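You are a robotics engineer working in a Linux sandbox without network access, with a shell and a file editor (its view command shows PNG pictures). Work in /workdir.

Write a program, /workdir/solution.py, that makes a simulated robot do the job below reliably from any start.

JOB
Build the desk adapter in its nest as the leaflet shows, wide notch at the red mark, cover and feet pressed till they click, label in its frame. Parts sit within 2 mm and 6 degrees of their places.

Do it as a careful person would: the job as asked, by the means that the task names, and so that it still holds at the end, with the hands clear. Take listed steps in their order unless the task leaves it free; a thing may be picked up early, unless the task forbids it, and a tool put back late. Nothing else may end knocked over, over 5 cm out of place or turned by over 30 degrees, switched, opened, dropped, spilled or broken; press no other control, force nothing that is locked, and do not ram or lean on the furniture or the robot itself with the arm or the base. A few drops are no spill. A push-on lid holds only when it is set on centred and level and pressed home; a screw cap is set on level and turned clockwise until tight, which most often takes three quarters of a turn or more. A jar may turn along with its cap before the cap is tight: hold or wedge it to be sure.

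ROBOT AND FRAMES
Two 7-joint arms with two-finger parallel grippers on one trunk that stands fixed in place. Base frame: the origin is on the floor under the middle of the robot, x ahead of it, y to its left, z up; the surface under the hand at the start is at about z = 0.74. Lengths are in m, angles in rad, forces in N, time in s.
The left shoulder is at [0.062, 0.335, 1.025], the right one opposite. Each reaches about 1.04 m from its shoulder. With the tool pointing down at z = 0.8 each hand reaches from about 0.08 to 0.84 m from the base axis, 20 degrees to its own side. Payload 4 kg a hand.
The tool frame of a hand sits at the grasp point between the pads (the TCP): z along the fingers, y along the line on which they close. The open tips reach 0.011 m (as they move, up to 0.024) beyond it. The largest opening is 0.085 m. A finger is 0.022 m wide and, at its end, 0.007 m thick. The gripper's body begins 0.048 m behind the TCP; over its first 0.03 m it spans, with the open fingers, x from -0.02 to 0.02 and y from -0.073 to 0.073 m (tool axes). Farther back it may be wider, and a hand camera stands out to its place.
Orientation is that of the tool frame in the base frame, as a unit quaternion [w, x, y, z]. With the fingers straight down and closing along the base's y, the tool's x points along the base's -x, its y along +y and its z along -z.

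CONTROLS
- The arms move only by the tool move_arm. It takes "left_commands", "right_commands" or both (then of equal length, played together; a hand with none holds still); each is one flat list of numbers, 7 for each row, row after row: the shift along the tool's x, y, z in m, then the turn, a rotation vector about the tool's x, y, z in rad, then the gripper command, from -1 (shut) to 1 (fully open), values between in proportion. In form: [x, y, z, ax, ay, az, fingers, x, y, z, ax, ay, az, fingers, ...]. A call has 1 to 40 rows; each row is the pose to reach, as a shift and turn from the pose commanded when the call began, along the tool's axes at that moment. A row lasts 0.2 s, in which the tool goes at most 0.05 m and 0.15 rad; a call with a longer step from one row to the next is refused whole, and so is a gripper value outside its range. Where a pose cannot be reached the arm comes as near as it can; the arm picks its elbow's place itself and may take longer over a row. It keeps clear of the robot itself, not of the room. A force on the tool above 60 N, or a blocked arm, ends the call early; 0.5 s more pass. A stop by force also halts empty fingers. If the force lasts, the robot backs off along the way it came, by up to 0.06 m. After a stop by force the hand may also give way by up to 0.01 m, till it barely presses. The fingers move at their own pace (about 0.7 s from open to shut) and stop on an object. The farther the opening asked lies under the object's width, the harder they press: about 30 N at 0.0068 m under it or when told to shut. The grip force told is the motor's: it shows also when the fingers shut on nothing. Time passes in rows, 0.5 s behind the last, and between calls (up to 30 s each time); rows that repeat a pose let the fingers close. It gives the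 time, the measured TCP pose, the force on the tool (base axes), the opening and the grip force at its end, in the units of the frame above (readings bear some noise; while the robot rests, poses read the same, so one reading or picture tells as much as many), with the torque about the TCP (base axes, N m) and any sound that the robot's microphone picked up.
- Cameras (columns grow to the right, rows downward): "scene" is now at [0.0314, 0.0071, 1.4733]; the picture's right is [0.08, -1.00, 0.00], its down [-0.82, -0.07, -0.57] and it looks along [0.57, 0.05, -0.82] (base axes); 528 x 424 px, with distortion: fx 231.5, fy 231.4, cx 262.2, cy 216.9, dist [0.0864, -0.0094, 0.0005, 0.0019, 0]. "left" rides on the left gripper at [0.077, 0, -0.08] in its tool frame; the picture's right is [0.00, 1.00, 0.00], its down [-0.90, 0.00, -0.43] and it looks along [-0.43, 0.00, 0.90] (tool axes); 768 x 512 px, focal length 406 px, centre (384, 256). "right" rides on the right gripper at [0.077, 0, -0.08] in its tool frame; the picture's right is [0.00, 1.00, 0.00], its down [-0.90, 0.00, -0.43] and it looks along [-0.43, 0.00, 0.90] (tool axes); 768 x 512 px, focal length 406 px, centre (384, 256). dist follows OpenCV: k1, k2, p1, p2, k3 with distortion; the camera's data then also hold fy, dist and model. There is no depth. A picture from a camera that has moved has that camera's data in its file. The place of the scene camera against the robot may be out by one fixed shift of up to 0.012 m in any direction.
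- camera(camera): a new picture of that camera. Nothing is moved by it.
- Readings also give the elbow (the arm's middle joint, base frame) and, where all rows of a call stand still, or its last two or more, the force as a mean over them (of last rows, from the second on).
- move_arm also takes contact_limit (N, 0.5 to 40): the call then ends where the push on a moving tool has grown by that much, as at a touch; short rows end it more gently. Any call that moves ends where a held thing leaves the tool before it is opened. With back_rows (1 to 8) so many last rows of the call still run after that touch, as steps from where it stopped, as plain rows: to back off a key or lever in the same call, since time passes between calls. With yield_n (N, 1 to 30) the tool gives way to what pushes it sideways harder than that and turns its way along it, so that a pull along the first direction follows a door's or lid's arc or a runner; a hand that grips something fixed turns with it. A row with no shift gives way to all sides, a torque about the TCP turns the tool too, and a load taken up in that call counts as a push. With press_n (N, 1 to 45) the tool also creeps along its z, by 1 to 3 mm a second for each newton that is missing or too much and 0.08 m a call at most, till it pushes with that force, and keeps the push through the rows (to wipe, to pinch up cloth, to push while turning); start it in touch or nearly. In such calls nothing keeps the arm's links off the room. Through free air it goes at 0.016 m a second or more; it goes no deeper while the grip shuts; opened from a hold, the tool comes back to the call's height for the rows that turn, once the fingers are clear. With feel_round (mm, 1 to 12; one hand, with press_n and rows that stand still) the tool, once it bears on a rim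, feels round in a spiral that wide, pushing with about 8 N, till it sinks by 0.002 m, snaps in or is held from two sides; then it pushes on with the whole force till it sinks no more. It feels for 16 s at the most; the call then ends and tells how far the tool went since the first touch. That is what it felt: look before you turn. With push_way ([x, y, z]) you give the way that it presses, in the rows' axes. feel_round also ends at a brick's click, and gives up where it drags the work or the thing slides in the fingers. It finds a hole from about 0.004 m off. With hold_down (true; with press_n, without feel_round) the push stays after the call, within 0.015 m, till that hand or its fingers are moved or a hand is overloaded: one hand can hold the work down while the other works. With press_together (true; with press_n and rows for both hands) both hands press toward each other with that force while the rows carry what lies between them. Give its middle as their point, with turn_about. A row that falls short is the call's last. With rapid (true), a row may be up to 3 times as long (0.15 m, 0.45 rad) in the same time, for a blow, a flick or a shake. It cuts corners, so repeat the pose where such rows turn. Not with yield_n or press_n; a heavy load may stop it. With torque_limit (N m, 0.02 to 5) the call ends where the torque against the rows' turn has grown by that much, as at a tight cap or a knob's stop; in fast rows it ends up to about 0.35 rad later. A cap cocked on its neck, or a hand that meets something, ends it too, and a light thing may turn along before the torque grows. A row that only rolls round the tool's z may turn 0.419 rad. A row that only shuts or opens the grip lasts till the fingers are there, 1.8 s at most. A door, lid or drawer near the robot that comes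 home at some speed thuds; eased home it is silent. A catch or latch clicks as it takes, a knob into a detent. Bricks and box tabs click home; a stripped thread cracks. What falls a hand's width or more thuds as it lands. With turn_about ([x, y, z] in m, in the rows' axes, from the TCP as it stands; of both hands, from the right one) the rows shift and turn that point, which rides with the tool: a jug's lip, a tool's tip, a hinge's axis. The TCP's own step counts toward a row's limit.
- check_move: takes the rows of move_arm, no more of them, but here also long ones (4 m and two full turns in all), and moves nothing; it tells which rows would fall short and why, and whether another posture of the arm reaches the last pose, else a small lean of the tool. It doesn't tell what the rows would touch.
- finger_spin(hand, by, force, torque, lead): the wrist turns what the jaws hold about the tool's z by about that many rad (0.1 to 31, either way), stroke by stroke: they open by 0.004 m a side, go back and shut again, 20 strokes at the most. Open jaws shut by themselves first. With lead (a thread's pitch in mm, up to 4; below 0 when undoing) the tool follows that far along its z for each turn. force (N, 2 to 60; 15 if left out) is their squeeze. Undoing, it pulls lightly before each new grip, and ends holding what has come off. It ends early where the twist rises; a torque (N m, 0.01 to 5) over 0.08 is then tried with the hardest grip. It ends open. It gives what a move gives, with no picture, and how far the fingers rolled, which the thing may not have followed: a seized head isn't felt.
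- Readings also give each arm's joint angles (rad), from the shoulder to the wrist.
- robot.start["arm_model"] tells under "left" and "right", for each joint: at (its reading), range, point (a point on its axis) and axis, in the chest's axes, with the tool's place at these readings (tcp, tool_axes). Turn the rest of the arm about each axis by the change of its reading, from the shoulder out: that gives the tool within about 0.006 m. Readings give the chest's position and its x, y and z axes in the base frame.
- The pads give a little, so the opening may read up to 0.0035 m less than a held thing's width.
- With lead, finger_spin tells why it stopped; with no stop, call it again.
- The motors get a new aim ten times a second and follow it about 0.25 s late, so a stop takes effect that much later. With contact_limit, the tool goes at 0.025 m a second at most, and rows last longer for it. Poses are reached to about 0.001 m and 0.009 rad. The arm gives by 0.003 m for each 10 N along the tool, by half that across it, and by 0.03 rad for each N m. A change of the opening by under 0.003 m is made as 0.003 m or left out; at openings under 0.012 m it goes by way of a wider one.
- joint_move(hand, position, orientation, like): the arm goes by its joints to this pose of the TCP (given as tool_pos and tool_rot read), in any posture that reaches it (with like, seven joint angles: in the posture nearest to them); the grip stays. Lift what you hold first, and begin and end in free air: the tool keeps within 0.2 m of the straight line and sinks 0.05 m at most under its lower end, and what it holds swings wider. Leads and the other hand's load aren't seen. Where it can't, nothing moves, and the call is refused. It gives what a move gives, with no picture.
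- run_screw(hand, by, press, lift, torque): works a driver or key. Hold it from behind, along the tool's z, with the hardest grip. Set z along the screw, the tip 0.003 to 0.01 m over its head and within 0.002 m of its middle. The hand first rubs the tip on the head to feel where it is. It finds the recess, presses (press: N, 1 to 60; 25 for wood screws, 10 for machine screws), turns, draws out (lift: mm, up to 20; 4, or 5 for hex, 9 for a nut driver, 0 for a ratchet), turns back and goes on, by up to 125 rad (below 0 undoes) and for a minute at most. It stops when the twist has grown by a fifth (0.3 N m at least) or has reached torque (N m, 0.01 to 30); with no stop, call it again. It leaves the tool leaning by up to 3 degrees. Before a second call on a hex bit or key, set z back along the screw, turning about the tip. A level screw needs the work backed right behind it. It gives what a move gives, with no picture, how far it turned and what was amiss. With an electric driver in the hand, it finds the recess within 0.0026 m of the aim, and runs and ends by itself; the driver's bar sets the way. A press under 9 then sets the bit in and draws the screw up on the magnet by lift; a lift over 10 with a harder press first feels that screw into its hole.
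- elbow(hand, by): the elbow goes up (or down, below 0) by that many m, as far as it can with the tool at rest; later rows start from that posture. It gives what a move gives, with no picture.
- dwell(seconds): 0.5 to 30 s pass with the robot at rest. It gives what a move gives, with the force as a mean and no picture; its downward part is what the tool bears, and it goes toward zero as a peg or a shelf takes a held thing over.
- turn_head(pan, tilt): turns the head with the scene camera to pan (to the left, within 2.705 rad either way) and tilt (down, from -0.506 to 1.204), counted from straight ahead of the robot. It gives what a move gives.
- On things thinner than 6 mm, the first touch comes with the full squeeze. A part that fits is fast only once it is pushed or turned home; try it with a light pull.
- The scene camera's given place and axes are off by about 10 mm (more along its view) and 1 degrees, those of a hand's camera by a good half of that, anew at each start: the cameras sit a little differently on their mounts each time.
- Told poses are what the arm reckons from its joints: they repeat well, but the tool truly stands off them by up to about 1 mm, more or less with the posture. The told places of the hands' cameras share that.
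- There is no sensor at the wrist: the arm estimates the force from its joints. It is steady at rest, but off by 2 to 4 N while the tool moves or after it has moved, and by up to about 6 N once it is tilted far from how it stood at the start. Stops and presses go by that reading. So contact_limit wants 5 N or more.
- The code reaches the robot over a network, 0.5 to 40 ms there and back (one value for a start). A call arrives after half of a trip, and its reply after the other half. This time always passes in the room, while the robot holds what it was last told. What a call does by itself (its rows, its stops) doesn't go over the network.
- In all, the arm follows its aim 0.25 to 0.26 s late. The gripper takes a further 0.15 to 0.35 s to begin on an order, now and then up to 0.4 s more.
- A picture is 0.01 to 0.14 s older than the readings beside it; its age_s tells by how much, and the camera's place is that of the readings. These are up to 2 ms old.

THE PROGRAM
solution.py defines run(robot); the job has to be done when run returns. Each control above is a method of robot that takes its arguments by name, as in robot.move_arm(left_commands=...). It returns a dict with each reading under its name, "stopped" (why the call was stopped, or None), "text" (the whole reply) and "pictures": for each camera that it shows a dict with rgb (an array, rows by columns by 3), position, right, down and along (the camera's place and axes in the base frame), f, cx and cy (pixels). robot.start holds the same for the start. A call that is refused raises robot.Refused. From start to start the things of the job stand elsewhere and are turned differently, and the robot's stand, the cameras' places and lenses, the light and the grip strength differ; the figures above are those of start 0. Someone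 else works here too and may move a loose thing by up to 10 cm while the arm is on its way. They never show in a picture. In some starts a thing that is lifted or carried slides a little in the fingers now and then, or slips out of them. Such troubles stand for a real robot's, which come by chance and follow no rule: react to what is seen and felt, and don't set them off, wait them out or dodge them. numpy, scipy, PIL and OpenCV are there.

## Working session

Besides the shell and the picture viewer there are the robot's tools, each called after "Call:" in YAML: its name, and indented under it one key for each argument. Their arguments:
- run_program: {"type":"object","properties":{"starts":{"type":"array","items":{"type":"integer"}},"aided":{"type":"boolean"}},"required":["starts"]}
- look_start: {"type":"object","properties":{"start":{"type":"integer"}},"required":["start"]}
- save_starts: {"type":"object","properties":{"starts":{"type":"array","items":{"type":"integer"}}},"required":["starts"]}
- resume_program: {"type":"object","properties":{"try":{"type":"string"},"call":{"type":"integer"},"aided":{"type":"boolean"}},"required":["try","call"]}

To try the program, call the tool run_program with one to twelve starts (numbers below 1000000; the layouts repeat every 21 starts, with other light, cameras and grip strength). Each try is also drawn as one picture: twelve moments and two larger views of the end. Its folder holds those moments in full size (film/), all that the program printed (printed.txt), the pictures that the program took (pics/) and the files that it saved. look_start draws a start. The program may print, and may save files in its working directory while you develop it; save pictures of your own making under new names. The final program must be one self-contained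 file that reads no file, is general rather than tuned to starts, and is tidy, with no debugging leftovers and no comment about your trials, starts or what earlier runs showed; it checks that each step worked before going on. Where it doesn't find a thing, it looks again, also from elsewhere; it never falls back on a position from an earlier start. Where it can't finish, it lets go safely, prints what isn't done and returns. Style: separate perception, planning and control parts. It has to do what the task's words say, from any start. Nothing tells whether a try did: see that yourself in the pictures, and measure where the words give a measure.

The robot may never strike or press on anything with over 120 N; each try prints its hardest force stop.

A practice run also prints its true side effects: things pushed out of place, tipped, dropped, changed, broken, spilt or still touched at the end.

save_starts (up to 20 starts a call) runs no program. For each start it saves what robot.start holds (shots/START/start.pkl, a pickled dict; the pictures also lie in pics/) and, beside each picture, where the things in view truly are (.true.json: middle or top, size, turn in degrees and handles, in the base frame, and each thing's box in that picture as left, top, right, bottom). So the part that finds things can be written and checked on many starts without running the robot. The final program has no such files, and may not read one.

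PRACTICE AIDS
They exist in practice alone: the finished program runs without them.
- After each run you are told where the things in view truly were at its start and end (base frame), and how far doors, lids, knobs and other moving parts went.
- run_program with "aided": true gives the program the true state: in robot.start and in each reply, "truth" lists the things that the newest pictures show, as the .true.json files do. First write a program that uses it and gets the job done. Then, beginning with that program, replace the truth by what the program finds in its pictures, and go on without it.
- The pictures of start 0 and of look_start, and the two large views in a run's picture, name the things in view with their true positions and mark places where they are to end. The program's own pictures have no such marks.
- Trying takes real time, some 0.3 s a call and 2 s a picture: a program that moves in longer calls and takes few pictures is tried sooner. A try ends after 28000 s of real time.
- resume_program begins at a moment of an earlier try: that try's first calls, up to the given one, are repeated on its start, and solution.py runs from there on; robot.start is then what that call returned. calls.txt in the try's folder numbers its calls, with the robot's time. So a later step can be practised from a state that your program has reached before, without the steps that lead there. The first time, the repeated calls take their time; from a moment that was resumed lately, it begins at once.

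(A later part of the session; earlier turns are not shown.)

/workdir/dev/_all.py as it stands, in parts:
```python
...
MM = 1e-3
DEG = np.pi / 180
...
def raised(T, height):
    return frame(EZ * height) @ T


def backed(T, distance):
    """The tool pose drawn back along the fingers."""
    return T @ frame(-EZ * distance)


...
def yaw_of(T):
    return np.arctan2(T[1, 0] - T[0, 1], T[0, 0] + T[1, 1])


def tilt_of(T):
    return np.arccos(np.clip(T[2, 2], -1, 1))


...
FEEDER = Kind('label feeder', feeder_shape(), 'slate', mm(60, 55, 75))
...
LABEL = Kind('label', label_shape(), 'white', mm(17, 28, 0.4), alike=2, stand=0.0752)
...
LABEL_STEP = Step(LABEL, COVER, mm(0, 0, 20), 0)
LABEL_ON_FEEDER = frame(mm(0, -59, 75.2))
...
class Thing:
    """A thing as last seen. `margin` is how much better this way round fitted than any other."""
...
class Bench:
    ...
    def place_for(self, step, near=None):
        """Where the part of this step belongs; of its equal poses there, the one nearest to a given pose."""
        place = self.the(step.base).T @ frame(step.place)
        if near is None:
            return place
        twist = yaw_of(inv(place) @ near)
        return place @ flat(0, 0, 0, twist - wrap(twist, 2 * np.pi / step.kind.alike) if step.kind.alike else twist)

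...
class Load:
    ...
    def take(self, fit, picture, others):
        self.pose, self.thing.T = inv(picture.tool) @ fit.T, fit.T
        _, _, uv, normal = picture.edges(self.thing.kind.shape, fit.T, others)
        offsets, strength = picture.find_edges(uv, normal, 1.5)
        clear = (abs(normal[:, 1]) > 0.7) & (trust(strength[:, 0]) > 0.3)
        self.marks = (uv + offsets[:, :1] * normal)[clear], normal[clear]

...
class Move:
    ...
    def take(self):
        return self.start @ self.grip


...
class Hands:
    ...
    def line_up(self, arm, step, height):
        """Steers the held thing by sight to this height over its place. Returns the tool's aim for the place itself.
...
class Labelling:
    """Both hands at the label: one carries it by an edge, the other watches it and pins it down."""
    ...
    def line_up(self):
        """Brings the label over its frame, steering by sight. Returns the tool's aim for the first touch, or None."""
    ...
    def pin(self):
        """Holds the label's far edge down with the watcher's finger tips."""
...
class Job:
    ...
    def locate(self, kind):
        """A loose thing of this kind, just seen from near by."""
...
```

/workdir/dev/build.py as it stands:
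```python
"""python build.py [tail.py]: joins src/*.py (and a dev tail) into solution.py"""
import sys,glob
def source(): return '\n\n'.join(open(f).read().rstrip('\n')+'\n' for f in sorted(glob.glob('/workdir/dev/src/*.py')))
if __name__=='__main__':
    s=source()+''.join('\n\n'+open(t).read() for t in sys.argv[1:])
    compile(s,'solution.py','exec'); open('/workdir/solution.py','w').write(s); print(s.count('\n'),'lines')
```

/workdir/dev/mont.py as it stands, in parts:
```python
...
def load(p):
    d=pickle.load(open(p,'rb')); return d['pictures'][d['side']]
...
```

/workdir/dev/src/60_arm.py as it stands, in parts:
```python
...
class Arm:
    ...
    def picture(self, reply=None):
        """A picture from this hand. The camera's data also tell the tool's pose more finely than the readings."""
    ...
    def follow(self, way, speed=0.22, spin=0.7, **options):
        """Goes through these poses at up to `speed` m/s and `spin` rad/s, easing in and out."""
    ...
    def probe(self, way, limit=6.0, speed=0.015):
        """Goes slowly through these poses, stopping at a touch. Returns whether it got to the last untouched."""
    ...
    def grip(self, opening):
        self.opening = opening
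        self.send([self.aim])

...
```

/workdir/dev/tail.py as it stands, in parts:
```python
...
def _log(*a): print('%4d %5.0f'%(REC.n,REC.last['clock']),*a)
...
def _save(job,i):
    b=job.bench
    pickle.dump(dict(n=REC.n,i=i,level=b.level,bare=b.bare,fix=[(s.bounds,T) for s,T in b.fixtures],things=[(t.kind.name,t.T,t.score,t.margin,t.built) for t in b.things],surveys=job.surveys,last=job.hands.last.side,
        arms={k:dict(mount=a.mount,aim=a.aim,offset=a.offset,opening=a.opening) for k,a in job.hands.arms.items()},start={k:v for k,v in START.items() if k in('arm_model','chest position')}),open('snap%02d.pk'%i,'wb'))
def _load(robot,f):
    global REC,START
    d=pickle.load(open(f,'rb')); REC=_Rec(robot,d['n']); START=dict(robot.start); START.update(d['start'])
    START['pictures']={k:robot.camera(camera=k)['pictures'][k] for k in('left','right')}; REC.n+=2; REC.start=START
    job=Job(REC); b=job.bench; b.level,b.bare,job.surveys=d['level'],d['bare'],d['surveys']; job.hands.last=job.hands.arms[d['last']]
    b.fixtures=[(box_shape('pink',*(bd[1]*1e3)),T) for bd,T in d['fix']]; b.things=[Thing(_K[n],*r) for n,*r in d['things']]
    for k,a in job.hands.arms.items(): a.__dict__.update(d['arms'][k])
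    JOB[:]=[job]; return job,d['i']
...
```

```bash
cd /workdir/dev; cat src/41_grips.py src/60_arm.py
```

```text
HOVER = 0.05  # height over a grip from which the hand looks and comes down
LEANS = np.array([0, 8, -8, 15, -15, 22, -22, 30, -30, 38, -38]) * DEG


@dataclass(eq=False)
class Move:
    """One carry of a thing by one hand."""
    side: str
    thing: Thing
    start: np.ndarray  # the thing's pose, as that one of its equal poses to which the grip applies
    grip: np.ndarray  # the tool's pose in the frame of the held thing
    width: float
    opening: float
    goal: np.ndarray
    final: bool = True

    @property
    def take(self):
        return self.start @ self.grip


@dataclass(eq=False)
class Rake:
    """A pull that brings a thing nearer: the tool's poses at its beginning and at its end."""
    side: str
    thing: Thing
    begin: np.ndarray
    end: np.ndarray
    opening: float = 0.025


@dataclass(eq=False)
class Pinch:
    """How the label is carried: by which hand, watched by which, and the tool's pose in the label's frame."""
    side: str
    watcher: str
    grip: np.ndarray
    edge: float  # the sign of the label's x at the edge that is held
    opening: float = 0.016

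    def slanted(self, place):
        """The label with its far edge on its place, and the held edge high enough for the lower finger."""
        far = frame(-self.edge * LABEL.face[0] * EX)
        return place @ far @ frame(R=turn(-self.edge * 22 * DEG * EY)) @ inv(far)

    def watcher_axes(self, T):
        return hand_axes(yaw_of(T) + np.pi * (self.edge < 0), 25 * DEG)

    def watching(self, T):
        """The watcher's tool pose with its camera straight over a label at T, leaning away from the other hand."""
        R = self.watcher_axes(T)
        return frame(T[:3, 3] + 0.18 * EZ - R @ MOUNT[:3, 3], R)


def fingertip_on(point, R):
    """The tool pose with the axes R in which the shut finger tips, whose corners are round, stand on this point."""
    corner = -5.8 * MM * np.sign(round(R[2, 0], 2)) * R[:, 0] + (tip_beyond(0) - 5.1 * MM) * R[:, 2]
    return frame(point - corner + 5.1 * MM * EZ, R)


def equal_poses(kind, T):
    """The poses that can't be told from T. A round thing that lies has only two with its x level."""
    if kind.alike == 0 and abs(T[2, 2]) < 0.95:
        T = T @ flat(0, 0, 0, np.arctan2(-T[2, 0], T[2, 1]))
    count = kind.alike or (16 if abs(T[2, 2]) >= 0.95 else 2)
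    return [T @ flat(0, 0, 0, 2 * np.pi * k / count) for k in range(count)]


def pad_drop(R, width):
    """How far the pads reach under the middle of their ends when the tool has these axes."""
    across, along = abs(R[2, 0]), abs(R[2, 2])
    return 5.8 * MM * across + 5.1 * MM * (np.hypot(across, along) - along) + (width / 2 + 7 * MM) * abs(R[2, 1])


SEATS = grid((0.007, 0.001), (0.006, 0.00025)) + [0, 0.006]  # across the pads, and behind their ends


def seat_grip(kind, R, width, start, goal):
    """The deepest grip with the tool's axes R that keeps the pads off what is under the thing at both ends.

    Returns it in the thing's frame, with how well it holds, and how far over the goal it has to let go.
    """
    centre, spare = EZ * kind.hold[0], []
    for T in (start, goal):
        axes = T[:3, :3] @ R
        if tilt_of(T) < 0.3:
            room = kind.hold[0] - kind.hold[1]
        else:
            room = centre @ T[2, :3] - (solid_points(kind) @ T[2, :3]).min() - 0.7 * MM
        spare.append(room - pad_drop(axes, width) + SEATS @ axes[2, [0, 2]])
    drop = np.maximum(0, -spare[1])
    fits = (spare[0] >= 0) & (drop <= (5 * MM if tilt_of(goal) > 0.3 else 0))
    merit = np.where(fits, SEATS[:, 1] - 0.6 * abs(SEATS[:, 0]) - 0.8 * drop, -np.inf)
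    across, depth = SEATS[merit.argmax()]
    return frame(centre + across * R[:, 0] + (depth - tip_beyond(width) - MM) * R[:, 2], R), merit.max(), drop[merit.argmax()]


class Planner:
    """Chooses hands, grips, views and ways among the things on the bench."""

    def __init__(self, bench, linkages):
        self.bench, self.linkages = bench, linkages

    def room(self, T, width, *but):
        balls = balls_at(T, hand_balls(round(width, 3)))
        return min(clearance(balls, self.bench.solids(*but)), (balls[:, 2] - balls[:, 3]).min() - self.bench.level + MM)

    def effort(self, side, T):
        """How hard it is for this arm to come down to the tool pose T."""
        linkage = self.linkages[side]
        if T[2, 2] > -0.4:
            return np.inf
        return max(linkage.strain(T), linkage.strain(raised(T, 0.03))) ** 2 + (tilt_of(-T) / (35 * DEG)) ** 2

    def options(self, thing, goals, axes):
        """Hands and grips that reach both the thing and one of the goals, whatever may be in the way."""
        kind, starts = thing.kind, equal_poses(thing.kind, thing.T)
        whole = LEANS if tilt_of(thing.T) + tilt_of(goals[0]) < 0.3 else np.arange(-180, 180, 10) * DEG
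        for side, axis, back, lean in itertools.product(self.linkages, axes, (0, np.pi)[:1 + (kind.alike == 1)], whole):
            R = hand_axes(np.pi / 2 * (1 - axis) + back, lean)
            rough = frame(EZ * kind.hold[0] - 0.018 * R[:, 2], R)
            ends = [(self.effort(side, P @ rough), P) for P in goals if (P @ rough)[2, 2] < -0.4]
            ends = sorted((end for end in ends if end[0] < np.inf), key=lambda end: end[0])
            for T in starts if ends else ():
                cost = self.effort(side, T @ rough)
                if cost < np.inf:
                    yield cost + ends[0][0], side, axis, R, T, ends

    def carry_to(self, thing, goals, axes):
        """The best move of the thing to one of the goals, and its cost; None if there is none."""
        kind, best = thing.kind, (np.inf, None)
        options = sorted(self.options(thing, goals, axes), key=lambda option: option[0])
        for shallower, (cost, side, axis, R, T, ends) in itertools.product((0, 1.3 * MM, 2.6 * MM), options):
            cost += shallower / MM
            if cost >= best[0]:
                continue
            width = kind.widths[axis]
            grip, merit, drop = seat_grip(kind, R, width, T, ends[0][1])
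            grip = backed(grip, shallower)
            if merit == -np.inf:
                continue
            room, opening = max((min(self.room(T @ grip, opening, thing), 4 * MM) + opening / 4, opening)
                                for opening in (width + 0.016, width + 0.011, width + 0.006))
            room = min(room - opening / 4, self.room(T @ grip, width, thing))
            if room < 0.5 * MM:
                continue
            cost += (4 * MM - room) / (2 * MM) + 2 * (room < 1.2 * MM) + (width + 0.016 - opening) / 0.01
            cost += max(0, 3 * MM - merit) / (3 * MM)
            for effort, P in ((effort, raised(P, drop)) for effort, P in ends):
                if cost + effort - ends[0][0] < best[0] and self.room(P @ grip, width + 0.005, thing) > 0:
                    best = cost + effort - ends[0][0], Move(side, thing, T, grip, width, opening, P)
        return best

    def rake(self, thing):
        """A way to hook the fingers in or behind a thing and to draw it nearer; None if there is none."""
        side, linkage = min(self.linkages.items(), key=lambda item: norm(item[1].shoulder - thing.middle))
        bearing = np.arctan2(*(thing.middle - linkage.shoulder)[1::-1])
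        body = balls_at(thing.T, shape_balls(thing.kind.shape))
        for length, aside in itertools.product((0.09, 0.06, 0.035), np.array([0, 15, -15, 30, -30]) * DEG):
            out = turn(EZ * (bearing + aside)) @ EX
            if min(clearance(body - [*out * s, 0], self.bench.solids(thing)) for s in np.linspace(0, length, 6)) < 4 * MM:
                continue
            for beyond, lean in itertools.product(np.arange(0, 0.1, 0.005), np.array([22, 30, 38, 46]) * DEG):
                R = hand_axes(bearing + aside, lean)
                tip = np.r_[(thing.middle + beyond * out)[:2], self.bench.level + 6 * MM + pad_drop(R, Rake.opening)]
                begin = frame(tip - (tip_beyond(Rake.opening) + MM) * R[:, 2], R)
                end = frame(-out * length) @ begin
                if self.effort(side, begin) < 2.2 and self.room(end, Rake.opening, thing) > 3 * MM and \
                        min(self.room(raised(begin, height), Rake.opening) for height in (0, 0.01, 0.02)) > 2 * MM:
                    return Rake(side, thing, begin, end)
        return None

    def pressing(self, point):
        """The hand and the tool pose that best set the shut finger tips on a point."""
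        poses = [fingertip_on(point, hand_axes(heading, lean)) for heading in np.arange(4) * np.pi / 2 for lean in LEANS]
        return min(itertools.product(self.linkages, poses), key=lambda pair: self.effort(*pair))

    def pinch(self, label, place):
        """How one hand, held level, takes the label by a long edge while the other watches; None if it can't."""
        best = np.inf, None
        for side, angle, y in itertools.product(self.linkages, np.array([0, 10, 20, 30]) * DEG, mm(-18, -21)):
            other = next(name for name in self.linkages if name != side)
            edge = np.sign((self.linkages[side].shoulder - self.linkages[other].shoulder) @ label.T[:3, 0])
            along = np.array([-edge * np.cos(angle), np.sin(angle), 0])
            R = np.stack([np.cross(edge * EZ, along), edge * EZ, along], 1)
            pinch = Pinch(side, other, frame([edge * 10 * MM, y, 0] - tip_beyond(0) * along, R), edge)
            take, give = label.T @ pinch.grip, pinch.slanted(place) @ pinch.grip
            room = min(self.room(backed(take, back), pinch.opening, label, self.bench.the(FEEDER)) for back in (0, 0.02, 0.04))
            cost = sum(self.linkages[side].strain(T) for T in (take, backed(take, 0.04), give, backed(give, 0.04)))
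            cost += sum(self.linkages[other].strain(pinch.watching(T)) for T in (label.T, place))
            cost += angle + (y < -20 * MM) / 2 + max(0, 1 - room / (8 * MM))
            if room > 3 * MM and self.room(take, pinch.opening, label) > MM and self.room(give, 0, label) > 0:
                best = min(best, (cost, pinch), key=lambda pair: pair[0])
        return best[1]

    def can_reach(self, side, T, width, thing):
        """Whether the hand that holds this thing can go to T."""
        return self.effort(side, T) < np.inf and self.room(T, width, thing) > -0.5 * MM

    def free_spots(self, thing):
        """Bare places on the bench, well away from all else, nearest to the middle between the arms first."""
        bench, reach = self.bench, norm(thing.kind.shape.bounds[1, :2]) + 0.025
        left = norm((bench.cells - thing.middle)[..., :2], axis=-1) < reach
        gaps = cv2.distanceTransform(np.uint8((bench.bare > 0.5) | left), cv2.DIST_L2, 3) * 5 * MM
        middle = np.mean([linkage.shoulder for linkage in self.linkages.values()], 0) + 0.4 * EX
        spots = []
        for cell in sorted(bench.cells[gaps > reach], key=lambda cell: norm(cell - middle)):
            if all(norm(cell - spot) > 0.06 for spot in spots) and \
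                    clearance(np.r_[cell, reach][None], bench.solids(thing)) > 0 and len(spots) < 5:
                spots.append(cell)
        return spots

    def relay(self, thing, step, tumble):
        """The best move that lays the thing down this way up on a free spot, and its cost."""
        kind, place = thing.kind, self.bench.place_for(step)
        rests = [flat(*spot[:2], 0, yaw_of(place) + k * np.pi / 4) @ resting(kind, self.bench.level, tumble)
                 for spot in self.free_spots(thing) for k in range(8)]
        if tumble == (0, 0) and kind.alike:
            rests = [T for T in rests if self.may_go_on(thing, T, step)]
        cost, move = self.carry_to(thing, rests, np.flatnonzero(kind.widths)) if rests else (np.inf, None)
        return cost, move and replace(move, final=False)

    def may_go_on(self, thing, T, step):
        """Whether the thing, laid down at T, could then be set in its place with ease."""
        before, thing.T = thing.T, T
        cost = self.carry_to(thing, equal_poses(thing.kind, self.bench.place_for(step)), [step.jaws])[0]
        thing.T = before
        return cost < 2

    def next_move(self, thing, step):
        """The move that sets the thing in its place, or else one that rights it in part or brings it nearer."""
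        cost, move = self.carry_to(thing, equal_poses(thing.kind, self.bench.place_for(step)), [step.jaws])
        if cost < 4:
            return move
        for tumble in sorted([(0, 0), *thing.kind.tumbles], key=norm):
            if norm(tumble) < tilt_of(thing.T) / DEG + 20:
                extra, relay = self.relay(thing, step, tumble)
                if extra < cost - 3:
                    return relay
        return move or (self.rake(thing) if self.bench.carries(thing) else None)

    def put_aside(self, side, load):
        """Where the held thing can be stood on the bench as it is now held; None if nowhere."""
        thing = load.thing
        rests = [flat(*spot[:2], height, k * np.pi / 4) @ resting(thing.kind, self.bench.level)
                 for height in (0, 3 * MM, 6 * MM) for spot in self.free_spots(thing) for k in range(8)]
        rests = [T for T in rests if self.can_reach(side, T @ inv(load.pose), load.width, thing)]
        return min(rests, key=lambda T: self.effort(side, T @ inv(load.pose)) + 300 * T[2, 3], default=None)

    def rest_pose(self, side):
        """Where a hand waits, out of the other's way."""
        shoulder = self.linkages[side].shoulder
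        return frame(shoulder + [0.32, 0.12 * np.sign(shoulder[1]), -0.03], hand_axes(0))

    def view(self, point, eyes, arms, width=WIDEST):
        """The arm and the tool pose that best show the point from one of these eye points."""
        options = []
        for eye, heading, lean in itertools.product(eyes, np.arange(12) * 30 * DEG, np.array([-25, -10, 10, 25]) * DEG):
            R = hand_axes(heading, lean)
            T = frame(eye - R @ MOUNT[:3, 3], R)
            right, down, along = unit(carry(inv(T @ MOUNT), point))
            if abs(right) < 0.3 and -0.3 < down < 0.15 and along > 0:
                options += [(arm.linkage.strain(T) ** 2 + abs(arm.linkage.posture(T)[2] - arm.roll) / 3 + abs(lean)
                             + np.hypot(right, down) + rank, arm, T) for rank, arm in enumerate(arms)]
        for cost, arm, T in sorted(options, key=lambda option: option[0]):
            if cost < np.inf and self.room(T, width) > 12 * MM:
                return arm, T
        return None, None

    def way(self, arm, T, load=None):
        """Poses that lead up, across and down to T, as low as is safe."""
        linkage, balls = arm.linkage, hand_balls(round(max(arm.opening, arm.width), 3))
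        if load:
            balls = np.r_[balls, balls_at(load.pose, shape_balls(load.thing.kind.shape))]
        solids, ends = self.bench.solids(load and load.thing), (arm.aim, T)
        for height in min(end[2, 3] for end in ends) + np.arange(0, 0.3, 0.015):
            high = [linkage.within(raised(end, max(0.0, height - end[2, 3]))) for end in ends]
            across = [linkage.within(pose) for pose in linkage.sweep(*high, arm.roll)]
            if all(clearance(there, solids, rough=True) > 10 * MM and (there[:, 2] - there[:, 3]).min() > self.bench.level + 0.028
                   for there in (balls_at(pose, balls) for pose in across)):
                break
        return [*across, T]
# ========================================================================================= Control


class Slipped(Exception):
    """The held thing has left the fingers."""

    def __init__(self, arm, thing):
        super().__init__(f'the {thing.kind.name} slipped out of the fingers')
        self.arm, self.thing = arm, thing


class Arm:
    """One arm: the pose last commanded (`aim`), its readings, what it holds (`load`), and its moves."""

    def __init__(self, robot, side):
        self.robot, self.side = robot, side
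        self.linkage = Linkage(robot.start, side)
        self.offset, self.opening, self.mount = np.zeros(3), WIDEST, MOUNT
        self.load, self.clicked = None, False
        self.read(robot.start)
        self.first_picture = self.picture(robot.start)
        self.aim = self.pose

    def calibrate(self, pictures):
        """Finds the camera's true place on the hand from the fingers in these pictures, and corrects them."""
        steps = [step_between(MOUNT, mount) for mount in map(camera_mount, pictures) if mount is not None]
        if steps:
            self.mount = stepped(MOUNT, np.median(steps, 0))
        for picture in pictures:
            picture.pose = picture.tool @ self.mount
        return bool(steps)

    def read(self, reply):
        w, x, y, z = reply[self.side + '_tool_rot']
        point = np.array(reply[self.side + '_tool_pos']) + self.offset
        self.stands_at(frame(point, Rotation.from_quat([x, y, z, w]).as_matrix()))
        self.width, self.force = reply[self.side + '_width'], np.array(reply[self.side + '_wrist_force'])
        self.joints, self.elbow = reply[self.side + '_joint angles'], np.array(reply[self.side + '_elbow'])
        self.roll = (self.joints[4] + self.joints[6]) * self.linkage.sense
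        self.stopped = reply['stopped']
        self.clicked |= bool(re.search('heard:.*(snap|click)', reply['text']))

    def picture(self, reply=None):
        """A picture from this hand. The camera's data also tell the tool's pose more finely than the readings."""
        data = (reply or self.robot.camera(camera=self.side))['pictures'][self.side]
        u, _, vt = np.linalg.svd(np.stack([data['right'], data['down'], data['along']], 1))
        tool = frame(data['position'], u @ vt) @ inv(MOUNT)
        self.offset = self.offset + tool[:3, 3] - self.pose[:3, 3]
        self.stands_at(tool)
        return Picture(data, tool, self.mount, self.width)

    def stands_at(self, pose):
        self.pose = pose
        if self.load:
            self.load.thing.T = pose @ self.load.pose

    @property
    def tangled(self):
        """Whether the elbow has sunk or the wrist has turned over, so that the arm can't reach what it should."""
        return self.elbow[2] < self.linkage.elbow(self.pose)[2] - 0.08 or abs(self.joints[4]) > 1.9

    def holds(self, width):
        """Whether the opening is that of a thing of this width, given that the pads give a little."""
        return abs(self.width - width + 1.5 * MM) < 3.5 * MM

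    def send(self, poses, **options):
        """One call of move_arm. Returns whether the arm came to the last pose."""
        order = float(np.clip(2 * self.opening / WIDEST - 1, -1, 1))
        rows = [float(value) for T in poses for value in (*step_between(self.aim, T), order)]
        self.read(self.robot.move_arm(**{self.side + '_commands': rows}, **options))
        distance, angle = gap_between(self.pose, poses[-1])
        there = not self.stopped and distance < 4 * MM and angle < 0.04
        self.aim = poses[-1] if there and 'press_n' not in options else self.pose
        if self.load and ('left the tool' in (self.stopped or '') or not self.holds(self.load.width)):
            lost, self.load = self.load.thing, None
            raise Slipped(self, lost)
        return there

    def follow(self, way, speed=0.22, spin=0.7, **options):
        """Goes through these poses at up to `speed` m/s and `spin` rad/s, easing in and out."""
        way = [self.aim, *way]
        effort = [max(d / (0.2 * speed), a / (0.2 * spin), 1e-6) for d, a in map(gap_between, way, way[1:])]
        marks = np.r_[0, np.cumsum(effort)]
        count = int(np.ceil(marks[-1])) + 1
        while True:
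            paces = np.minimum(np.minimum(np.arange(1, count + 1), np.arange(count, 0, -1) - 0.6) / 2.5, 1.0)
            if paces.sum() >= marks[-1]:
                break
            count += 1
        places = np.interp(np.cumsum(paces) * marks[-1] / paces.sum(), marks, np.arange(len(way)))
        rows = [blend(way[k], way[k + 1], s - k) for s in places for k in [min(int(s), len(way) - 2)]]
        while rows:
            many = next((k for k, T in enumerate(rows[:40]) if gap_between(self.aim, T)[1] > 2.9), 40)
            if not self.send(rows[:many], **options):
                return False
            rows = rows[many:]
        return True

    def unfold(self, T):
        """Goes to T by the joints, ending with the elbow up. Only for free air."""
        x, y, z, w = Rotation.from_matrix(T[:3, :3]).as_quat().tolist()
        try:
            self.read(self.robot.joint_move(hand=self.side, position=T[:3, 3].tolist(), orientation=[w, x, y, z],
                                            like=self.linkage.angles(T)))
        except self.robot.Refused:
            return False
        self.aim = self.pose
        return not self.stopped

    def probe(self, way, limit=6.0, speed=0.015):
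        """Goes slowly through these poses, stopping at a touch. Returns whether it got to the last untouched."""
        rows = []
        for A, B in zip([self.aim, *way], way):
            distance, angle = gap_between(A, B)
            count = int(np.clip(np.ceil(max(distance / (0.2 * speed), angle / 0.03)), 1, 40 // len(way)))
            rows += [blend(A, B, (k + 1) / count) for k in range(count)]
        return self.send(rows, contact_limit=limit)

    @property
    def lag(self):
        """How far the tool stands off the pose commanded, as a step in its own axes."""
        return step_between(self.pose, self.aim)

    def grip(self, opening):
        self.opening = opening
        self.send([self.aim])

    def rest(self, rows=2):
        self.send([self.aim] * rows)

    def push(self, force, **options):
        """Pushes straight down with this force for a moment."""
        self.send([self.aim] * 8, press_n=force, push_way=(-self.aim[2, :3]).tolist(), **options)

    def feel_in(self, wide, force):
        """Feels round, `wide` mm at most, for the way down, and pushes on with this force."""
        self.send([self.aim] * 2, press_n=force, feel_round=wide, push_way=(-self.aim[2, :3]).tolist())
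```

```bash
cd /workdir/dev; cat src/61_hands.py src/62_label.py src/80_job.py
```

```text
SQUEEZE = 7 * MM  # how far under a thing's width the jaws are told to close


def top_of(thing):
    return carry(thing.T, thing.kind.shape.corners)[:, 2].max()


class Hands:
    """Both arms at work: one moves while the other waits aside."""

    def __init__(self, robot, bench):
        self.arms = {side: Arm(robot, side) for side in ('left', 'right')}
        self.bench, self.planner = bench, Planner(bench, {side: arm.linkage for side, arm in self.arms.items()})
        self.last = self.arms['left']

    def travel(self, arm, T):
        """Goes to T over all that is known to stand in the way, and higher if it meets something else."""
        for attempt in range(3):
            if arm.tangled and (attempt or not arm.load):
                clear = arm.linkage.within(raised(arm.aim, max(0, self.bench.level + 0.24 - arm.aim[2, 3])))
                arm.follow([clear], speed=0.12)
                arm.unfold(self.planner.rest_pose(arm.side))
            if arm.follow(self.planner.way(arm, T, arm.load)):
                return True
            self.rise(arm, 0.03)
        return False

    def park(self, arm):
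        T = self.planner.rest_pose(arm.side)
        if gap_between(arm.aim, T)[0] > 0.02:
            self.travel(arm, T)

    def go(self, arm, T, opening=None):
        for other in self.arms.values():
            if other is not arm:
                self.park(other)
        self.last, arm.opening = arm, arm.opening if opening is None else opening
        return self.travel(arm, T)

    def look(self, point, eyes):
        """A picture of the point from one of these eye points, by the hand that is nearer; None if none gets there."""
        arms = sorted(self.arms.values(), key=lambda arm: norm(arm.linkage.shoulder - point) - 0.08 * (arm is self.last))
        arm, T = self.planner.view(point, eyes, arms)
        if arm is None:
            return None
        self.go(arm, T, WIDEST)
        return arm.picture()

    def rise(self, arm, height=HOVER, speed=0.08):
        arm.follow([arm.linkage.within(raised(arm.aim, height))], speed=speed)

    def let_go(self, arm):
        arm.load = None
        arm.grip(min(WIDEST, arm.width + 6 * MM))
        self.rise(arm)

    def come_down(self, arm, T, over):
        """Goes down to T, feeling its way from this height over it. Returns whether it got there untouched."""
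        arm.follow([raised(T, over)], speed=0.08)
        if not arm.probe([stepped(T, arm.lag)], 7, 0.025):
            return False
        if gap_between(arm.pose, T)[0] > MM:
            arm.follow([stepped(T, arm.lag)])
        return True

    def pick_up(self, move):
        """Comes down over the thing with a last look, grips it and lifts it. Returns whether it has it."""
        arm, thing, bench = self.arms[move.side], move.thing, self.bench
        self.go(arm, arm.linkage.within(raised(move.take, HOVER)), move.opening)
        picture = arm.picture()
        bench.update([picture])
        seen = judge(picture, thing.kind, move.start, 5 * MM, 0.1 if thing.kind.alike else 0, bench.screens(thing))
        if thing not in bench.things or seen.score < LEAST_SCORE - 0.1 or gap_between(seen.T, move.start)[0] > 6 * MM:
            return False
        thing.T = move.start = seen.T
        if self.planner.room(move.take, move.opening, thing) < -MM:
            return False
        if not self.come_down(arm, move.take, max(0.01, top_of(thing) + 0.03 - move.take[2, 3])):
            self.rise(arm)
            return False
        arm.grip(move.width - SQUEEZE)
        if not arm.holds(move.width):
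            self.let_go(arm)
            return False
        picture = arm.picture()
        pose = frame(step_between(arm.pose, move.take)[:3] * [1, 0, 1]) @ inv(move.grip)
        arm.load = Load(thing, move.width, pose)
        arm.load.first_sight(picture, bench.screens(thing))
        self.rise(arm, 0.015, 0.05)
        return True

    def rake(self, rake):
        arm = self.arms[rake.side]
        self.go(arm, arm.linkage.within(raised(rake.begin, HOVER)), rake.opening)
        if self.come_down(arm, rake.begin, 0.03):
            arm.probe([rake.end], 10, 0.025)
            pulled = (arm.pose - rake.begin)[:3, 3] * [1, 1, 0]
            arm.follow([frame(-unit(pulled) * 6 * MM) @ arm.aim], speed=0.05)
            rake.thing.T = frame(pulled - unit(pulled) * 8 * MM) @ rake.thing.T
        self.rise(arm)

    def sight_load(self, arm):
        picture = arm.picture()
        arm.load.sight(picture, self.bench.screens(arm.load.thing))
        return picture

    def lay_down(self, arm, goal):
        """Sets the held thing down on the bench."""
        self.go(arm, raised(goal @ inv(arm.load.pose), 0.03))
        self.sight_load(arm)
        T = goal @ inv(arm.load.pose)
        arm.follow([raised(T, 8 * MM)], speed=0.05)
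        arm.probe([raised(stepped(T, arm.lag), -MM)], 5)
        self.let_go(arm)

    def put_aside(self, arm):
        """Gets rid of the held thing: on a bare spot of the bench if it can, else gently where it is."""
        goal = self.planner.put_aside(arm.side, arm.load)
        if goal is not None:
            self.lay_down(arm, goal)
        else:
            arm.probe([raised(arm.aim, -0.12)], 5, 0.025)
            self.let_go(arm)

    def sight_both(self, arm, step):
        """Sees the held thing and the nest in one picture. Returns it, and the thing's place."""
        picture = self.sight_load(arm)
        sight_nest(self.bench, picture)
        return picture, self.bench.place_for(step, near=arm.load.thing.T)

    def line_up(self, arm, step, height):
        """Steers the held thing by sight to this height over its place. Returns the tool's aim for the place itself.

        Returns None if the hand doesn't get there, or the thing has slid so far that the fingers would find no room.
        """
        lags = []
        for first in (True, False):
            T = self.sight_both(arm, step)[1] @ inv(arm.load.pose)
            lags.append(arm.lag)
            aim = stepped(T, np.mean(lags, 0))
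            if not self.planner.can_reach(arm.side, raised(T, MM), arm.load.width, arm.load.thing) or \
                    first and not arm.follow([raised(aim, height)], speed=0.03):
                return None
        return aim

    def still_over(self, arm, step):
        """How far the held thing stands over its place, 0 once it is down; and whether it has gone in with one end."""
        picture, place = self.sight_both(arm, step)
        height = proud(step.kind.shape, arm.load.thing.T, place)
        if arm.clicked or height < step.snap + 2.2 * MM:
            if step.guided:
                return 0, False
            arm.load.rests_at(picture, place[2, 3])
            height = MM * (norm((arm.load.thing.T - place)[:2, 3]) > 0.8 * MM)
        return height, height > arm.load.thing.T[2, 3] - place[2, 3] + 1.5 * MM

    def lower_in(self, arm, step):
        """Lowers the held thing; where it catches, lifts it a little to aim anew, or feels round. Returns whether it is down."""
        wall = self.bench.the(step.base).T[:3, :3] @ step.wall
        course = [(step.entry + 2 * MM, -wall), (step.entry - MM, -wall), (step.entry / 2, wall), (-2 * MM, 0 * wall)]
        height = step.entry + 4 * MM
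        for attempt in range(5):
            aim = self.line_up(arm, step, height + 3 * MM)
            if aim is None:
                return False
            arm.probe([frame(shift + EZ * z) @ aim for z, shift in course if z < height], 7, 0.01)
            height, leans = self.still_over(arm, step)
            for _ in range(2):
                if height and step.guided and (attempt or leans):
                    arm.feel_in(2, 13)
                    height = self.still_over(arm, step)[0]
            if not height:
                return True
            self.rise(arm, 3 * MM, 0.03)
        return False

    def set_in(self, arm, step, goal):
        """Sets the held thing in its place and lets go. Returns False, still holding it, if it won't go down."""
        arm.clicked = False
        if not self.go(arm, raised(goal @ inv(arm.load.pose), step.entry + 0.015)) or not self.lower_in(arm, step):
            self.rise(arm, step.entry + 0.01, 0.03)
            return False
        if step.press:
            arm.push(step.press)
            if not arm.clicked:
                arm.feel_in(2.5, step.press)
        self.let_go(arm)
        return True

    def press(self, point, force):
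        """Presses down on a point with shut finger tips. Returns whether something clicked."""
        side, T = self.planner.pressing(point)
        arm = self.arms[side]
        arm.clicked = False
        self.go(arm, raised(T, 0.025), 0.0)
        arm.follow([raised(T, 7 * MM)], speed=0.08)
        arm.probe([raised(stepped(T, arm.lag), -6 * MM)], 6, 0.01)
        arm.push(force)
        self.rise(arm)
        return arm.clicked
class Labelling:
    """Both hands at the label: one carries it by an edge, the other watches it and pins it down."""

    def __init__(self, hands, label, pinch):
        self.hands, self.bench, self.label, self.pinch = hands, hands.bench, label, pinch
        self.arm, self.watcher = hands.arms[pinch.side], hands.arms[pinch.watcher]

    def sight(self, span):
        """Sees the label through the watcher's camera. Returns the picture, or None if it doesn't show the label."""
        picture, arm = self.watcher.picture(), self.arm
        T = sight_label(picture, self.label.T, span, [(finger_shape(round(arm.width, 4)), arm.pose, 2.5 * MM)])
        if T is None:
            return None
        self.label.T = T
        if arm.load:
            arm.load.pose = inv(arm.pose) @ T
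        return picture

    def take(self):
        """Pinches the label where it overhangs the feeder, and draws it off. Returns whether it came."""
        arm, pinch, label = self.arm, self.pinch, self.label
        ready = backed(label.T @ pinch.grip, 0.04)
        self.hands.park(self.watcher)
        self.hands.park(arm)
        arm.opening = pinch.opening
        if not (arm.unfold(arm.linkage.within(raised(ready, 0.15))) and arm.follow([ready], speed=0.12)):
            return False
        self.watcher.opening = WIDEST
        self.hands.travel(self.watcher, pinch.watching(label.T))
        if not (self.sight(8 * MM) and arm.probe([stepped(label.T @ pinch.grip, arm.lag)], 7, 0.025)):
            arm.follow([ready], speed=0.05)
            return False
        arm.grip(0.0)
        arm.load = Load(label, 0.0, inv(arm.pose) @ label.T)
        arm.follow([label.T @ frame(mm(0, -40, 12)) @ inv(label.T) @ arm.aim], speed=0.03)
        return bool(self.sight(8 * MM))

    def line_up(self):
        """Brings the label over its frame, steering by sight. Returns the tool's aim for the first touch, or None."""
        arm, pinch, bench, lags = self.arm, self.pinch, self.bench, []
        place = bench.place_for(LABEL_STEP)
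        over = raised(pinch.slanted(place) @ inv(arm.load.pose), 0.02)
        self.watcher.follow([raised(self.watcher.aim, 0.06)])
        arm.follow([raised(arm.aim, 0.025), raised(over, 0.045), over], speed=0.12)
        self.hands.travel(self.watcher, pinch.watching(place))
        for height in (8 * MM, 4 * MM, None):
            picture = self.sight(8 * MM)
            if picture is None:
                return None
            sight_cover(bench, picture)
            lags.append(arm.lag)
            aim = stepped(pinch.slanted(bench.place_for(LABEL_STEP)) @ inv(arm.load.pose), np.mean(lags[-2:], 0))
            if height:
                arm.follow([raised(aim, height)], speed=0.03)
        return aim

    def pin(self):
        """Holds the label's far edge down with the watcher's finger tips."""
        watcher, place = self.watcher, self.bench.place_for(LABEL_STEP)
        T = fingertip_on(carry(place, mm(-12 * self.pinch.edge, self.pinch.grip[1, 3] / MM / 2, 2)), self.pinch.watcher_axes(place))
        watcher.grip(0.0)
        watcher.follow([raised(T, 0.02), raised(T, 6 * MM)], speed=0.06)
        watcher.probe([raised(stepped(T, watcher.lag), -5 * MM)], 5, 0.01)
        watcher.push(8, hold_down=True)

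    def release(self):
        self.arm.load = None
        self.arm.grip(5 * MM)
        self.arm.follow([backed(self.arm.aim, 0.015)], speed=0.015)
        self.arm.follow([backed(self.arm.aim, 0.03)], speed=0.06)

    def withdraw(self):
        """Takes both hands away, and turns the level one down again."""
        self.hands.rise(self.watcher)
        self.hands.park(self.watcher)
        self.hands.rise(self.arm, 0.15, 0.15)
        self.arm.unfold(self.hands.planner.rest_pose(self.arm.side))
# ============================================================================================= Job

SURVEYS = (((0.72, 0.30), (0.48, 0.28), (0.60, 0.06), (0.72, -0.18), (0.48, -0.14)),
           ((0.80, 0.42), (0.60, 0.40), (0.40, 0.10), (0.78, 0.10), (0.60, -0.32), (0.40, -0.28)))
ALL_ROUND = np.arange(12) * 30 * DEG


class GaveUp(Exception):
    pass


class Job:
    def __init__(self, robot):
        self.bench = Bench()
        self.hands = Hands(robot, self.bench)
        self.surveys = 0

    def survey(self):
        """Looks the whole bench over, from other places than the last time."""
        pictures = {arm: [] if self.surveys else [arm.first_picture] for arm in self.hands.arms.values()}
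        for x, y in SURVEYS[self.surveys % 2]:
            arm = self.hands.arms['left' if y > 0.05 else 'right']
            self.hands.go(arm, arm.linkage.within(frame((x - 0.036, y, self.bench.level + 0.27), hand_axes(0, 25 * DEG))), WIDEST)
            pictures[arm].append(arm.picture())
        if not self.surveys:
            for arm, own in pictures.items():
                arm.calibrate(own)
        pictures = sum(pictures.values(), [])
        self.bench.map_out(pictures)
        if self.surveys:
            self.bench.seek(pictures, tumbled=True)
        self.surveys += 1

    def look_from(self, point, slant, distance=0.17, headings=ALL_ROUND, earlier=(), thing=None):
        """A picture of the point, from another side than the earlier ones; None if no hand gets there."""
        for tilt, farther in ((slant, 0), (slant / 2, 0.03), (slant + 0.2, 0.08)):
            eyes = [point + (distance + farther) * (turn(EZ * heading) @ turn(EY * tilt) @ EZ) for heading in headings]
            eyes = [eye for eye in eyes if all(unit((eye - point)[:2]) @ unit((p.eye - point)[:2]) < 0.4 for p in earlier)]
            picture = eyes and self.hands.look(point, self.bench.clearest(eyes, thing) if thing else eyes)
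            if picture:
                return picture
        return None

    def look_about(self, kind, point, fallen):
        """Looks for a thing that was moved from this point, or has fallen near it."""
        bench, pictures = self.bench, []
        point, wanted = np.r_[point[:2], bench.level], bench.missing(kind)
        while len(pictures) < 2 and (picture := self.look_from(point, 20 * DEG, 0.26, earlier=pictures)):
            pictures.append(picture)
            bench.forget_moved([picture])
            bench.seek(pictures, fallen)
            if bench.missing(kind) < wanted:
                return
        if fallen and pictures:
            bench.things += filter(None, [search_near(bench, kind, point, pictures)])

    def orient_cover(self, cover):
        """Finds the cover's wide notch by looking at its ends."""
        evidence = 0.0
        for end, aside in ((1, 0), (-1, 0), (1, 0.5), (-1, 0.5)):
            headings = yaw_of(cover.T) + end * np.pi / 2 + aside + grid((0.3, 0.3))[:, 0]
            picture = self.look_from(carry(cover.T, EY * end * 0.055), 42 * DEG, headings=headings)
            if picture:
                evidence += notch_evidence(picture, judge(picture, COVER, cover.T, 4 * MM, 0).T)
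            if end < 0 and abs(evidence) > 0.8:
                break
        cover.T, cover.margin = cover.T @ flat(0, 0, 0, np.pi * (evidence < 0)), abs(evidence)

    def look_close(self, thing):
        """Makes sure of a thing from near by. Returns whether it is there."""
        pictures, slant = [], (40 if thing.kind is FOOT or thing.fallen else 18) * DEG
        least, margin = LEAST_SCORE + 0.08 * thing.fallen, 0.05 * (thing.kind is not COVER)
        while len(pictures) < 3 and (picture := self.look_from(thing.middle, slant, earlier=pictures, thing=thing)):
            pictures.append(picture)
            seen = examine(self.bench, thing, pictures)
            thing.T, thing.score, thing.margin = seen.T, seen.score, seen.margin
            if seen.score < LEAST_SCORE - 0.1 or seen.score > least and seen.margin >= margin and len(pictures) > thing.fallen:
                break
        if thing.score < least:
            self.bench.things.remove(thing)
            self.bench.mistaken.append(thing)
            self.look_about(thing.kind, thing.middle, thing.fallen)
        elif thing.kind is COVER:
            self.orient_cover(thing)
        return thing.score >= least

    def locate(self, kind):
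        """A loose thing of this kind, just seen from near by."""
        for _ in range(7):
            if not self.bench.loose(kind):
                self.survey()
            thing = max(self.bench.loose(kind), key=lambda thing: thing.score, default=None)
            if thing is None:
                self.bench.mistaken.clear()
            elif self.look_close(thing):
                return thing
        raise GaveUp(f'the {kind.name} was not found')

    def check(self, arm, thing, step):
        """Looks whether the part sits in its place; if in doubt, from other sides too."""
        pictures, good = [], False
        arm.grip(WIDEST)
        picture = arm.picture()
        while picture:
            sight_nest(self.bench, picture, pictures)
            pictures.append(picture)
            good, fit = inspect(self.bench, thing, step, pictures)
            thing.T, thing.score = fit.T, fit.match
            picture = not good and len(pictures) < 3 and self.look_from(thing.middle, 30 * DEG, earlier=pictures, thing=thing)
        return good

    def fit_in(self, arm, step, goal):
        """Sets the held part in its place. Returns whether it sits there, and has clicked if it should."""
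        thing = arm.load.thing
        if not self.hands.set_in(arm, step, goal):
            self.hands.put_aside(arm)
            return False
        clicked, good = arm.clicked, self.check(arm, thing, step)
        if step.press and not clicked and sits_right(thing.kind, raised(thing.T, -step.snap), self.bench.place_for(step, thing.T)):
            clicked = self.hands.press(carry(thing.T, EZ * thing.kind.shape.bounds[1, 2]), step.press + 10)
            self.check(self.hands.last, thing, step)
        return clicked if step.press else good

    def carry_out(self, move, step):
        """Makes one move toward a step. Returns whether the step is done."""
        arm = self.hands.arms[move.side]
        if isinstance(move, Rake):
            self.hands.rake(move)
            self.bench.things.remove(move.thing)
            self.look_about(step.kind, move.thing.middle, False)
        elif self.hands.pick_up(move):
            if move.final:
                return self.fit_in(arm, step, move.goal)
            self.hands.lay_down(arm, move.goal)
            move.thing.fallen |= tilt_of(move.goal) > 0.3
        elif move.thing not in self.bench.things:
            self.look_about(step.kind, move.thing.middle, False)
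        return False

    def recover(self, slip):
        """Draws the hand back from a thing that it has lost, and looks where that went."""
        self.hands.rise(slip.arm)
        self.bench.things.remove(slip.thing)
        self.look_about(slip.thing.kind, slip.thing.middle, True)

    def do(self, step):
        for attempt in range(12):
            if attempt % 4 == 3:
                self.survey()
            thing = self.locate(step.kind)
            move = self.hands.planner.next_move(thing, step)
            try:
                if move and self.carry_out(move, step):
                    thing.built = True
                    return
            except Slipped as slip:
                self.recover(slip)
        raise GaveUp(f'the {step.kind.name} could not be set in')

    def run(self):
        self.survey()
        for step in STEPS:
            self.do(step)


def run(robot):
    Job(robot).run()
```

```bash
cd /workdir/dev; cat x_label1.py | head -60; cat t10.py; cat lg.sh; cat ov.py | head -50; ls /workdir/runs | tail -20; tail -5 /workdir/runs/017_start0/calls.txt
```

```text
import pickle
np.set_printoptions(precision=4,suppress=True,linewidth=170)
def truth(r,name): return [t for t in r.get('truth',{}) if t['name']==name] if isinstance(r.get('truth'),list) else r.get('truth')
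def lookfrom(eye,target,up):
    z=unit(np.array(target)-eye); x=unit(np.cross(z,up)); return frame(eye,np.stack([x,np.cross(z,x),z],1))@inv(MOUNT)
def go(a,T,**k):
    way=a.linkage.sweep(a.aim,T,a.roll); n=int(norm(swing(a.aim[:3,2],T[:3,2]))/0.5)+1
    for part in np.array_split(np.array(way),n):
        ok=a.follow(list(part),**k); el=[l for l in a.text.split('\n') if l.startswith(a.side+'_elbow') or l.startswith(a.side+'_joint')]
        print(a.side,'go',ok,a.pose[:3,3],a.stopped,a.force,round(a.width,4),el)
        if not ok: raise SystemExit
        if n>1:
            r=a.robot.elbow(hand=a.side,by=0.4); a.read(r); print('  elbow',r['clock'],r[a.side+'_elbow'],r[a.side+'_joint angles'],a.pose[:3,3],r['stopped'],r['text'][-200:].split('\n')[-2:])
    return ok
def run(robot):
    L,R=Arm(robot,'left'),Arm(robot,'right')
    def both(n):
        for a in (L,R):
            r=robot.camera(camera=a.side); 
        print(n,[t for t in r['truth'] if 'rating' in t['name']])
    lab=flat(0.529,0.361,0.8155,-88*DEG)
    TL=frame((0.50,0.47,0.93),hand_axes(100*DEG,-25*DEG)); print(L.linkage.posture(TL))
    go(L,TL)
    G=frame((0.026,-0.025,0),np.stack([-EY,EZ,-EX],1))
    T=lab@G; print(np.linalg.det(T[:3,:3]),R.linkage.posture(T),R.linkage.posture(T@frame(R=turn(EZ*np.pi))))
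    R.opening=0.03
    H=raised(backed(T,0.07),0.14); print(R.linkage.angles(H),R.unfold(H),R.text); go(R,backed(T,0.07),speed=0.1); both('before')
    print(R.probe(T,8,0.025),R.stopped); both('around')
    R.grip(0.0); print(R.text); both('gripped')
    for k,d in enumerate((0.006,0.015,0.03,0.05)):
        go(R,lab@frame((0,-d,d/3))@G,speed=0.03); both('pull%d'%k)
    T2=raised(R.aim,0.03); go(R,T2); 
    go(R,T2@frame(R=turn(EZ*0.8))); both('rolled')
    go(R,T2); R.grip(0.02); both('opened')
from t_plan import *
for n in range(21):
    b,pl=mk(n)
    for st in STEPS:
        if not b.loose(st.kind): b.things.append(Thing(st.kind,np.eye(4)))
        th=b.loose(st.kind)[0]; th.T=b.place_for(st); th.built=True
    f=b.the(FEEDER); lab=Thing(LABEL,f.T@LABEL_ON_FEEDER); b.things.append(lab); tl=[T for nm,T in W[n] if nm=='label']
    place=b.place_for(LABEL_STEP); p=pl.pinch(lab,place)
    if p is None: print(n,'NONE',lab.T[:3,3],yaw_of(lab.T)/DEG); continue
    take,give=lab.T@p.grip,p.slanted(place)@p.grip; L=pl.linkages[p.side]
    print(n,lab.T[:3,3].round(3),round(yaw_of(lab.T)/DEG),tl and (step_between(lab.T,tl[0])[:3]*1e3).round(1),p.side,round(np.arcsin(p.grip[1,2])/DEG),'y%.0f'%(p.grip[1,3]*1e3),'room %.1f %.1f'%(pl.room(take,p.opening,lab)*1e3,pl.room(give,0,lab)*1e3),np.round([L.strain(take),L.strain(give),L.strain(backed(give,.04))]+[pl.linkages[p.watcher].strain(p.watching(T)) for T in(lab.T,place)],2),np.round(L.angles(take),1)[4:],np.round(L.angles(give),1)[4:])
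#!/bin/bash
# lg.sh run.start from to [grep -v pattern]
f=$(ls -d /workdir/runs/$(printf %03d ${1%.*})_start${1#*.})/log.txt
awk -v a=${2:-0} -v b=${3:-9999} '{n=$1; sub("#","",n); if (n ~ /^[0-9]+$/) cur=n+0; if (cur>=a && cur<=b) print}' $f | grep -v '^  File\|^    [a-z~^]\|^Traceback' | grep -v "${4:-zzzz}" | sed -E 's/ +/ /g; s/\[ /[/g; s/ \]/]/g; s/the right tool|the left tool//; s/stopped in row [0-9]+ \((left|right) hand\)://; s/the force on the tool changed.*/touch/; s/; the commanded pose.*//; s/went since the first touch://; s/held (m[0-9.]+) \[(-?0\. ){5}-?0\.\]/held \1 =/; s/(\.[0-9])[0-9]([] ])/\1\2/g' | cut -c1-${W:-170}
"""ov.py run kind n n n [-w halfsize px] [-s scale] [-c cols]: crops with the believed pose at the NEXT picture's record drawn for held things"""
from cal import *
a=sys.argv[1:]; o={}
while len(a)>3 and a[-2].startswith('-'): o[a[-2]]=a[-1]; a=a[:-2]
kind=globals()[a[1].upper()]; ims=[]; w=int(o.get('-w',80))
for n in a[2:]:
    p,b=pk(a[0],n); t=min([t for t in b.things if t.kind is kind],key=lambda t:norm(t.middle-p.tool[:3,3]))
    u=np.clip(p.project(t.middle).astype(int),w,p.size-w) if '-f' not in o else eval(o['-f'])
    box=(u[0]-w,u[1]-w,u[0]+w,u[1]+w)
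    ims.append(cv2.resize((255*(p.rgb[box[1]:box[3],box[0]:box[2]]/255.)**float(o.get('-g',.7))).astype('u1'),None,fx=float(o.get('-s',2)),fy=float(o.get('-s',2)),interpolation=cv2.INTER_CUBIC) if '-f' in o else overlay(p,[(kind.shape,t.T)],s=float(o.get('-s',2)),box=box))
mont(ims,cols=int(o.get('-c',5)))
011_start0
012_start0
013_start0
014_start0
015_start0
015_start1
016_start0
016_start1
016_start10
016_start14
016_start3
016_start4
017_start0
017_start1
017_start10
017_start14
017_start2
017_start3
018_start3
019_start0
285 429.9 s camera
286 432.6 s move_arm
287 432.6 s camera
288 436.1 s move_arm
289 436.1 s camera
```

```bash
cd /workdir/dev; cat > x_label2.py <<'EOF'
def _lt(tag,job,lb,pic=True):
    if pic: lb.watcher.picture()
    t=[t for t in REC.truth or [] if 'rating' in t['name'] or 'cover' in t['name']]
    _log(tag,[(x['name'].split()[-1],x['centre'],x['yaw'],x['tilt']) for x in t],'belief',lb.label.T[:3,3]*1e3,'y%.1f t%.1f'%(yaw_of(lb.label.T)/DEG,tilt_of(lb.label.T)/DEG),'F',lb.arm.force,'w',lb.arm.width)
def run(robot):
    job,i=_load(robot,SNAP); b=job.bench; h=job.hands
    feeder=job.locate(FEEDER); label=Thing(LABEL,feeder.T@LABEL_ON_FEEDER); b.things.append(label)
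    place=b.place_for(LABEL_STEP); _log('place',place[:3,3]*1e3,yaw_of(place)/DEG)
    pinch=h.planner.pinch(label,place); lb=Labelling(h,label,pinch); _log(pinch.side,pinch.grip)
    _log('take',lb.take()); _lt('taken',job,lb)
    aim=lb.line_up(); _lt('lined',job,lb); place=b.place_for(LABEL_STEP); _log('place',place[:3,3]*1e3,yaw_of(place)/DEG)
    pickle.dump((pinch.side,pinch.watcher,pinch.grip,pinch.edge,aim,lb.arm.load.pose,label.T),open('lb.pk','wb')); _save(job,13); print('SAVED AT',REC.n)
    lb.arm.probe([raised(aim,-1*MM)],5,0.005); _lt('down',job,lb)
    if PIN: lb.pin(); _lt('pinned',job,lb)
    lb.arm.load=None; lb.arm.grip(5*MM); _lt('opened',job,lb)
    for k in range(4):
        lb.arm.follow([backed(lb.arm.aim,0.005)],speed=0.015); _lt('back%d'%k,job,lb)
    lb.arm.follow([backed(lb.arm.aim,0.025)],speed=0.05); _lt('back',job,lb)
EOF
echo "SNAP='/workdir/runs/017_start0/snap12.pk'; PIN=False" > o.py; python build.py tail.py hooks.py o.py x_label2.py
```

```text
2263 lines
```

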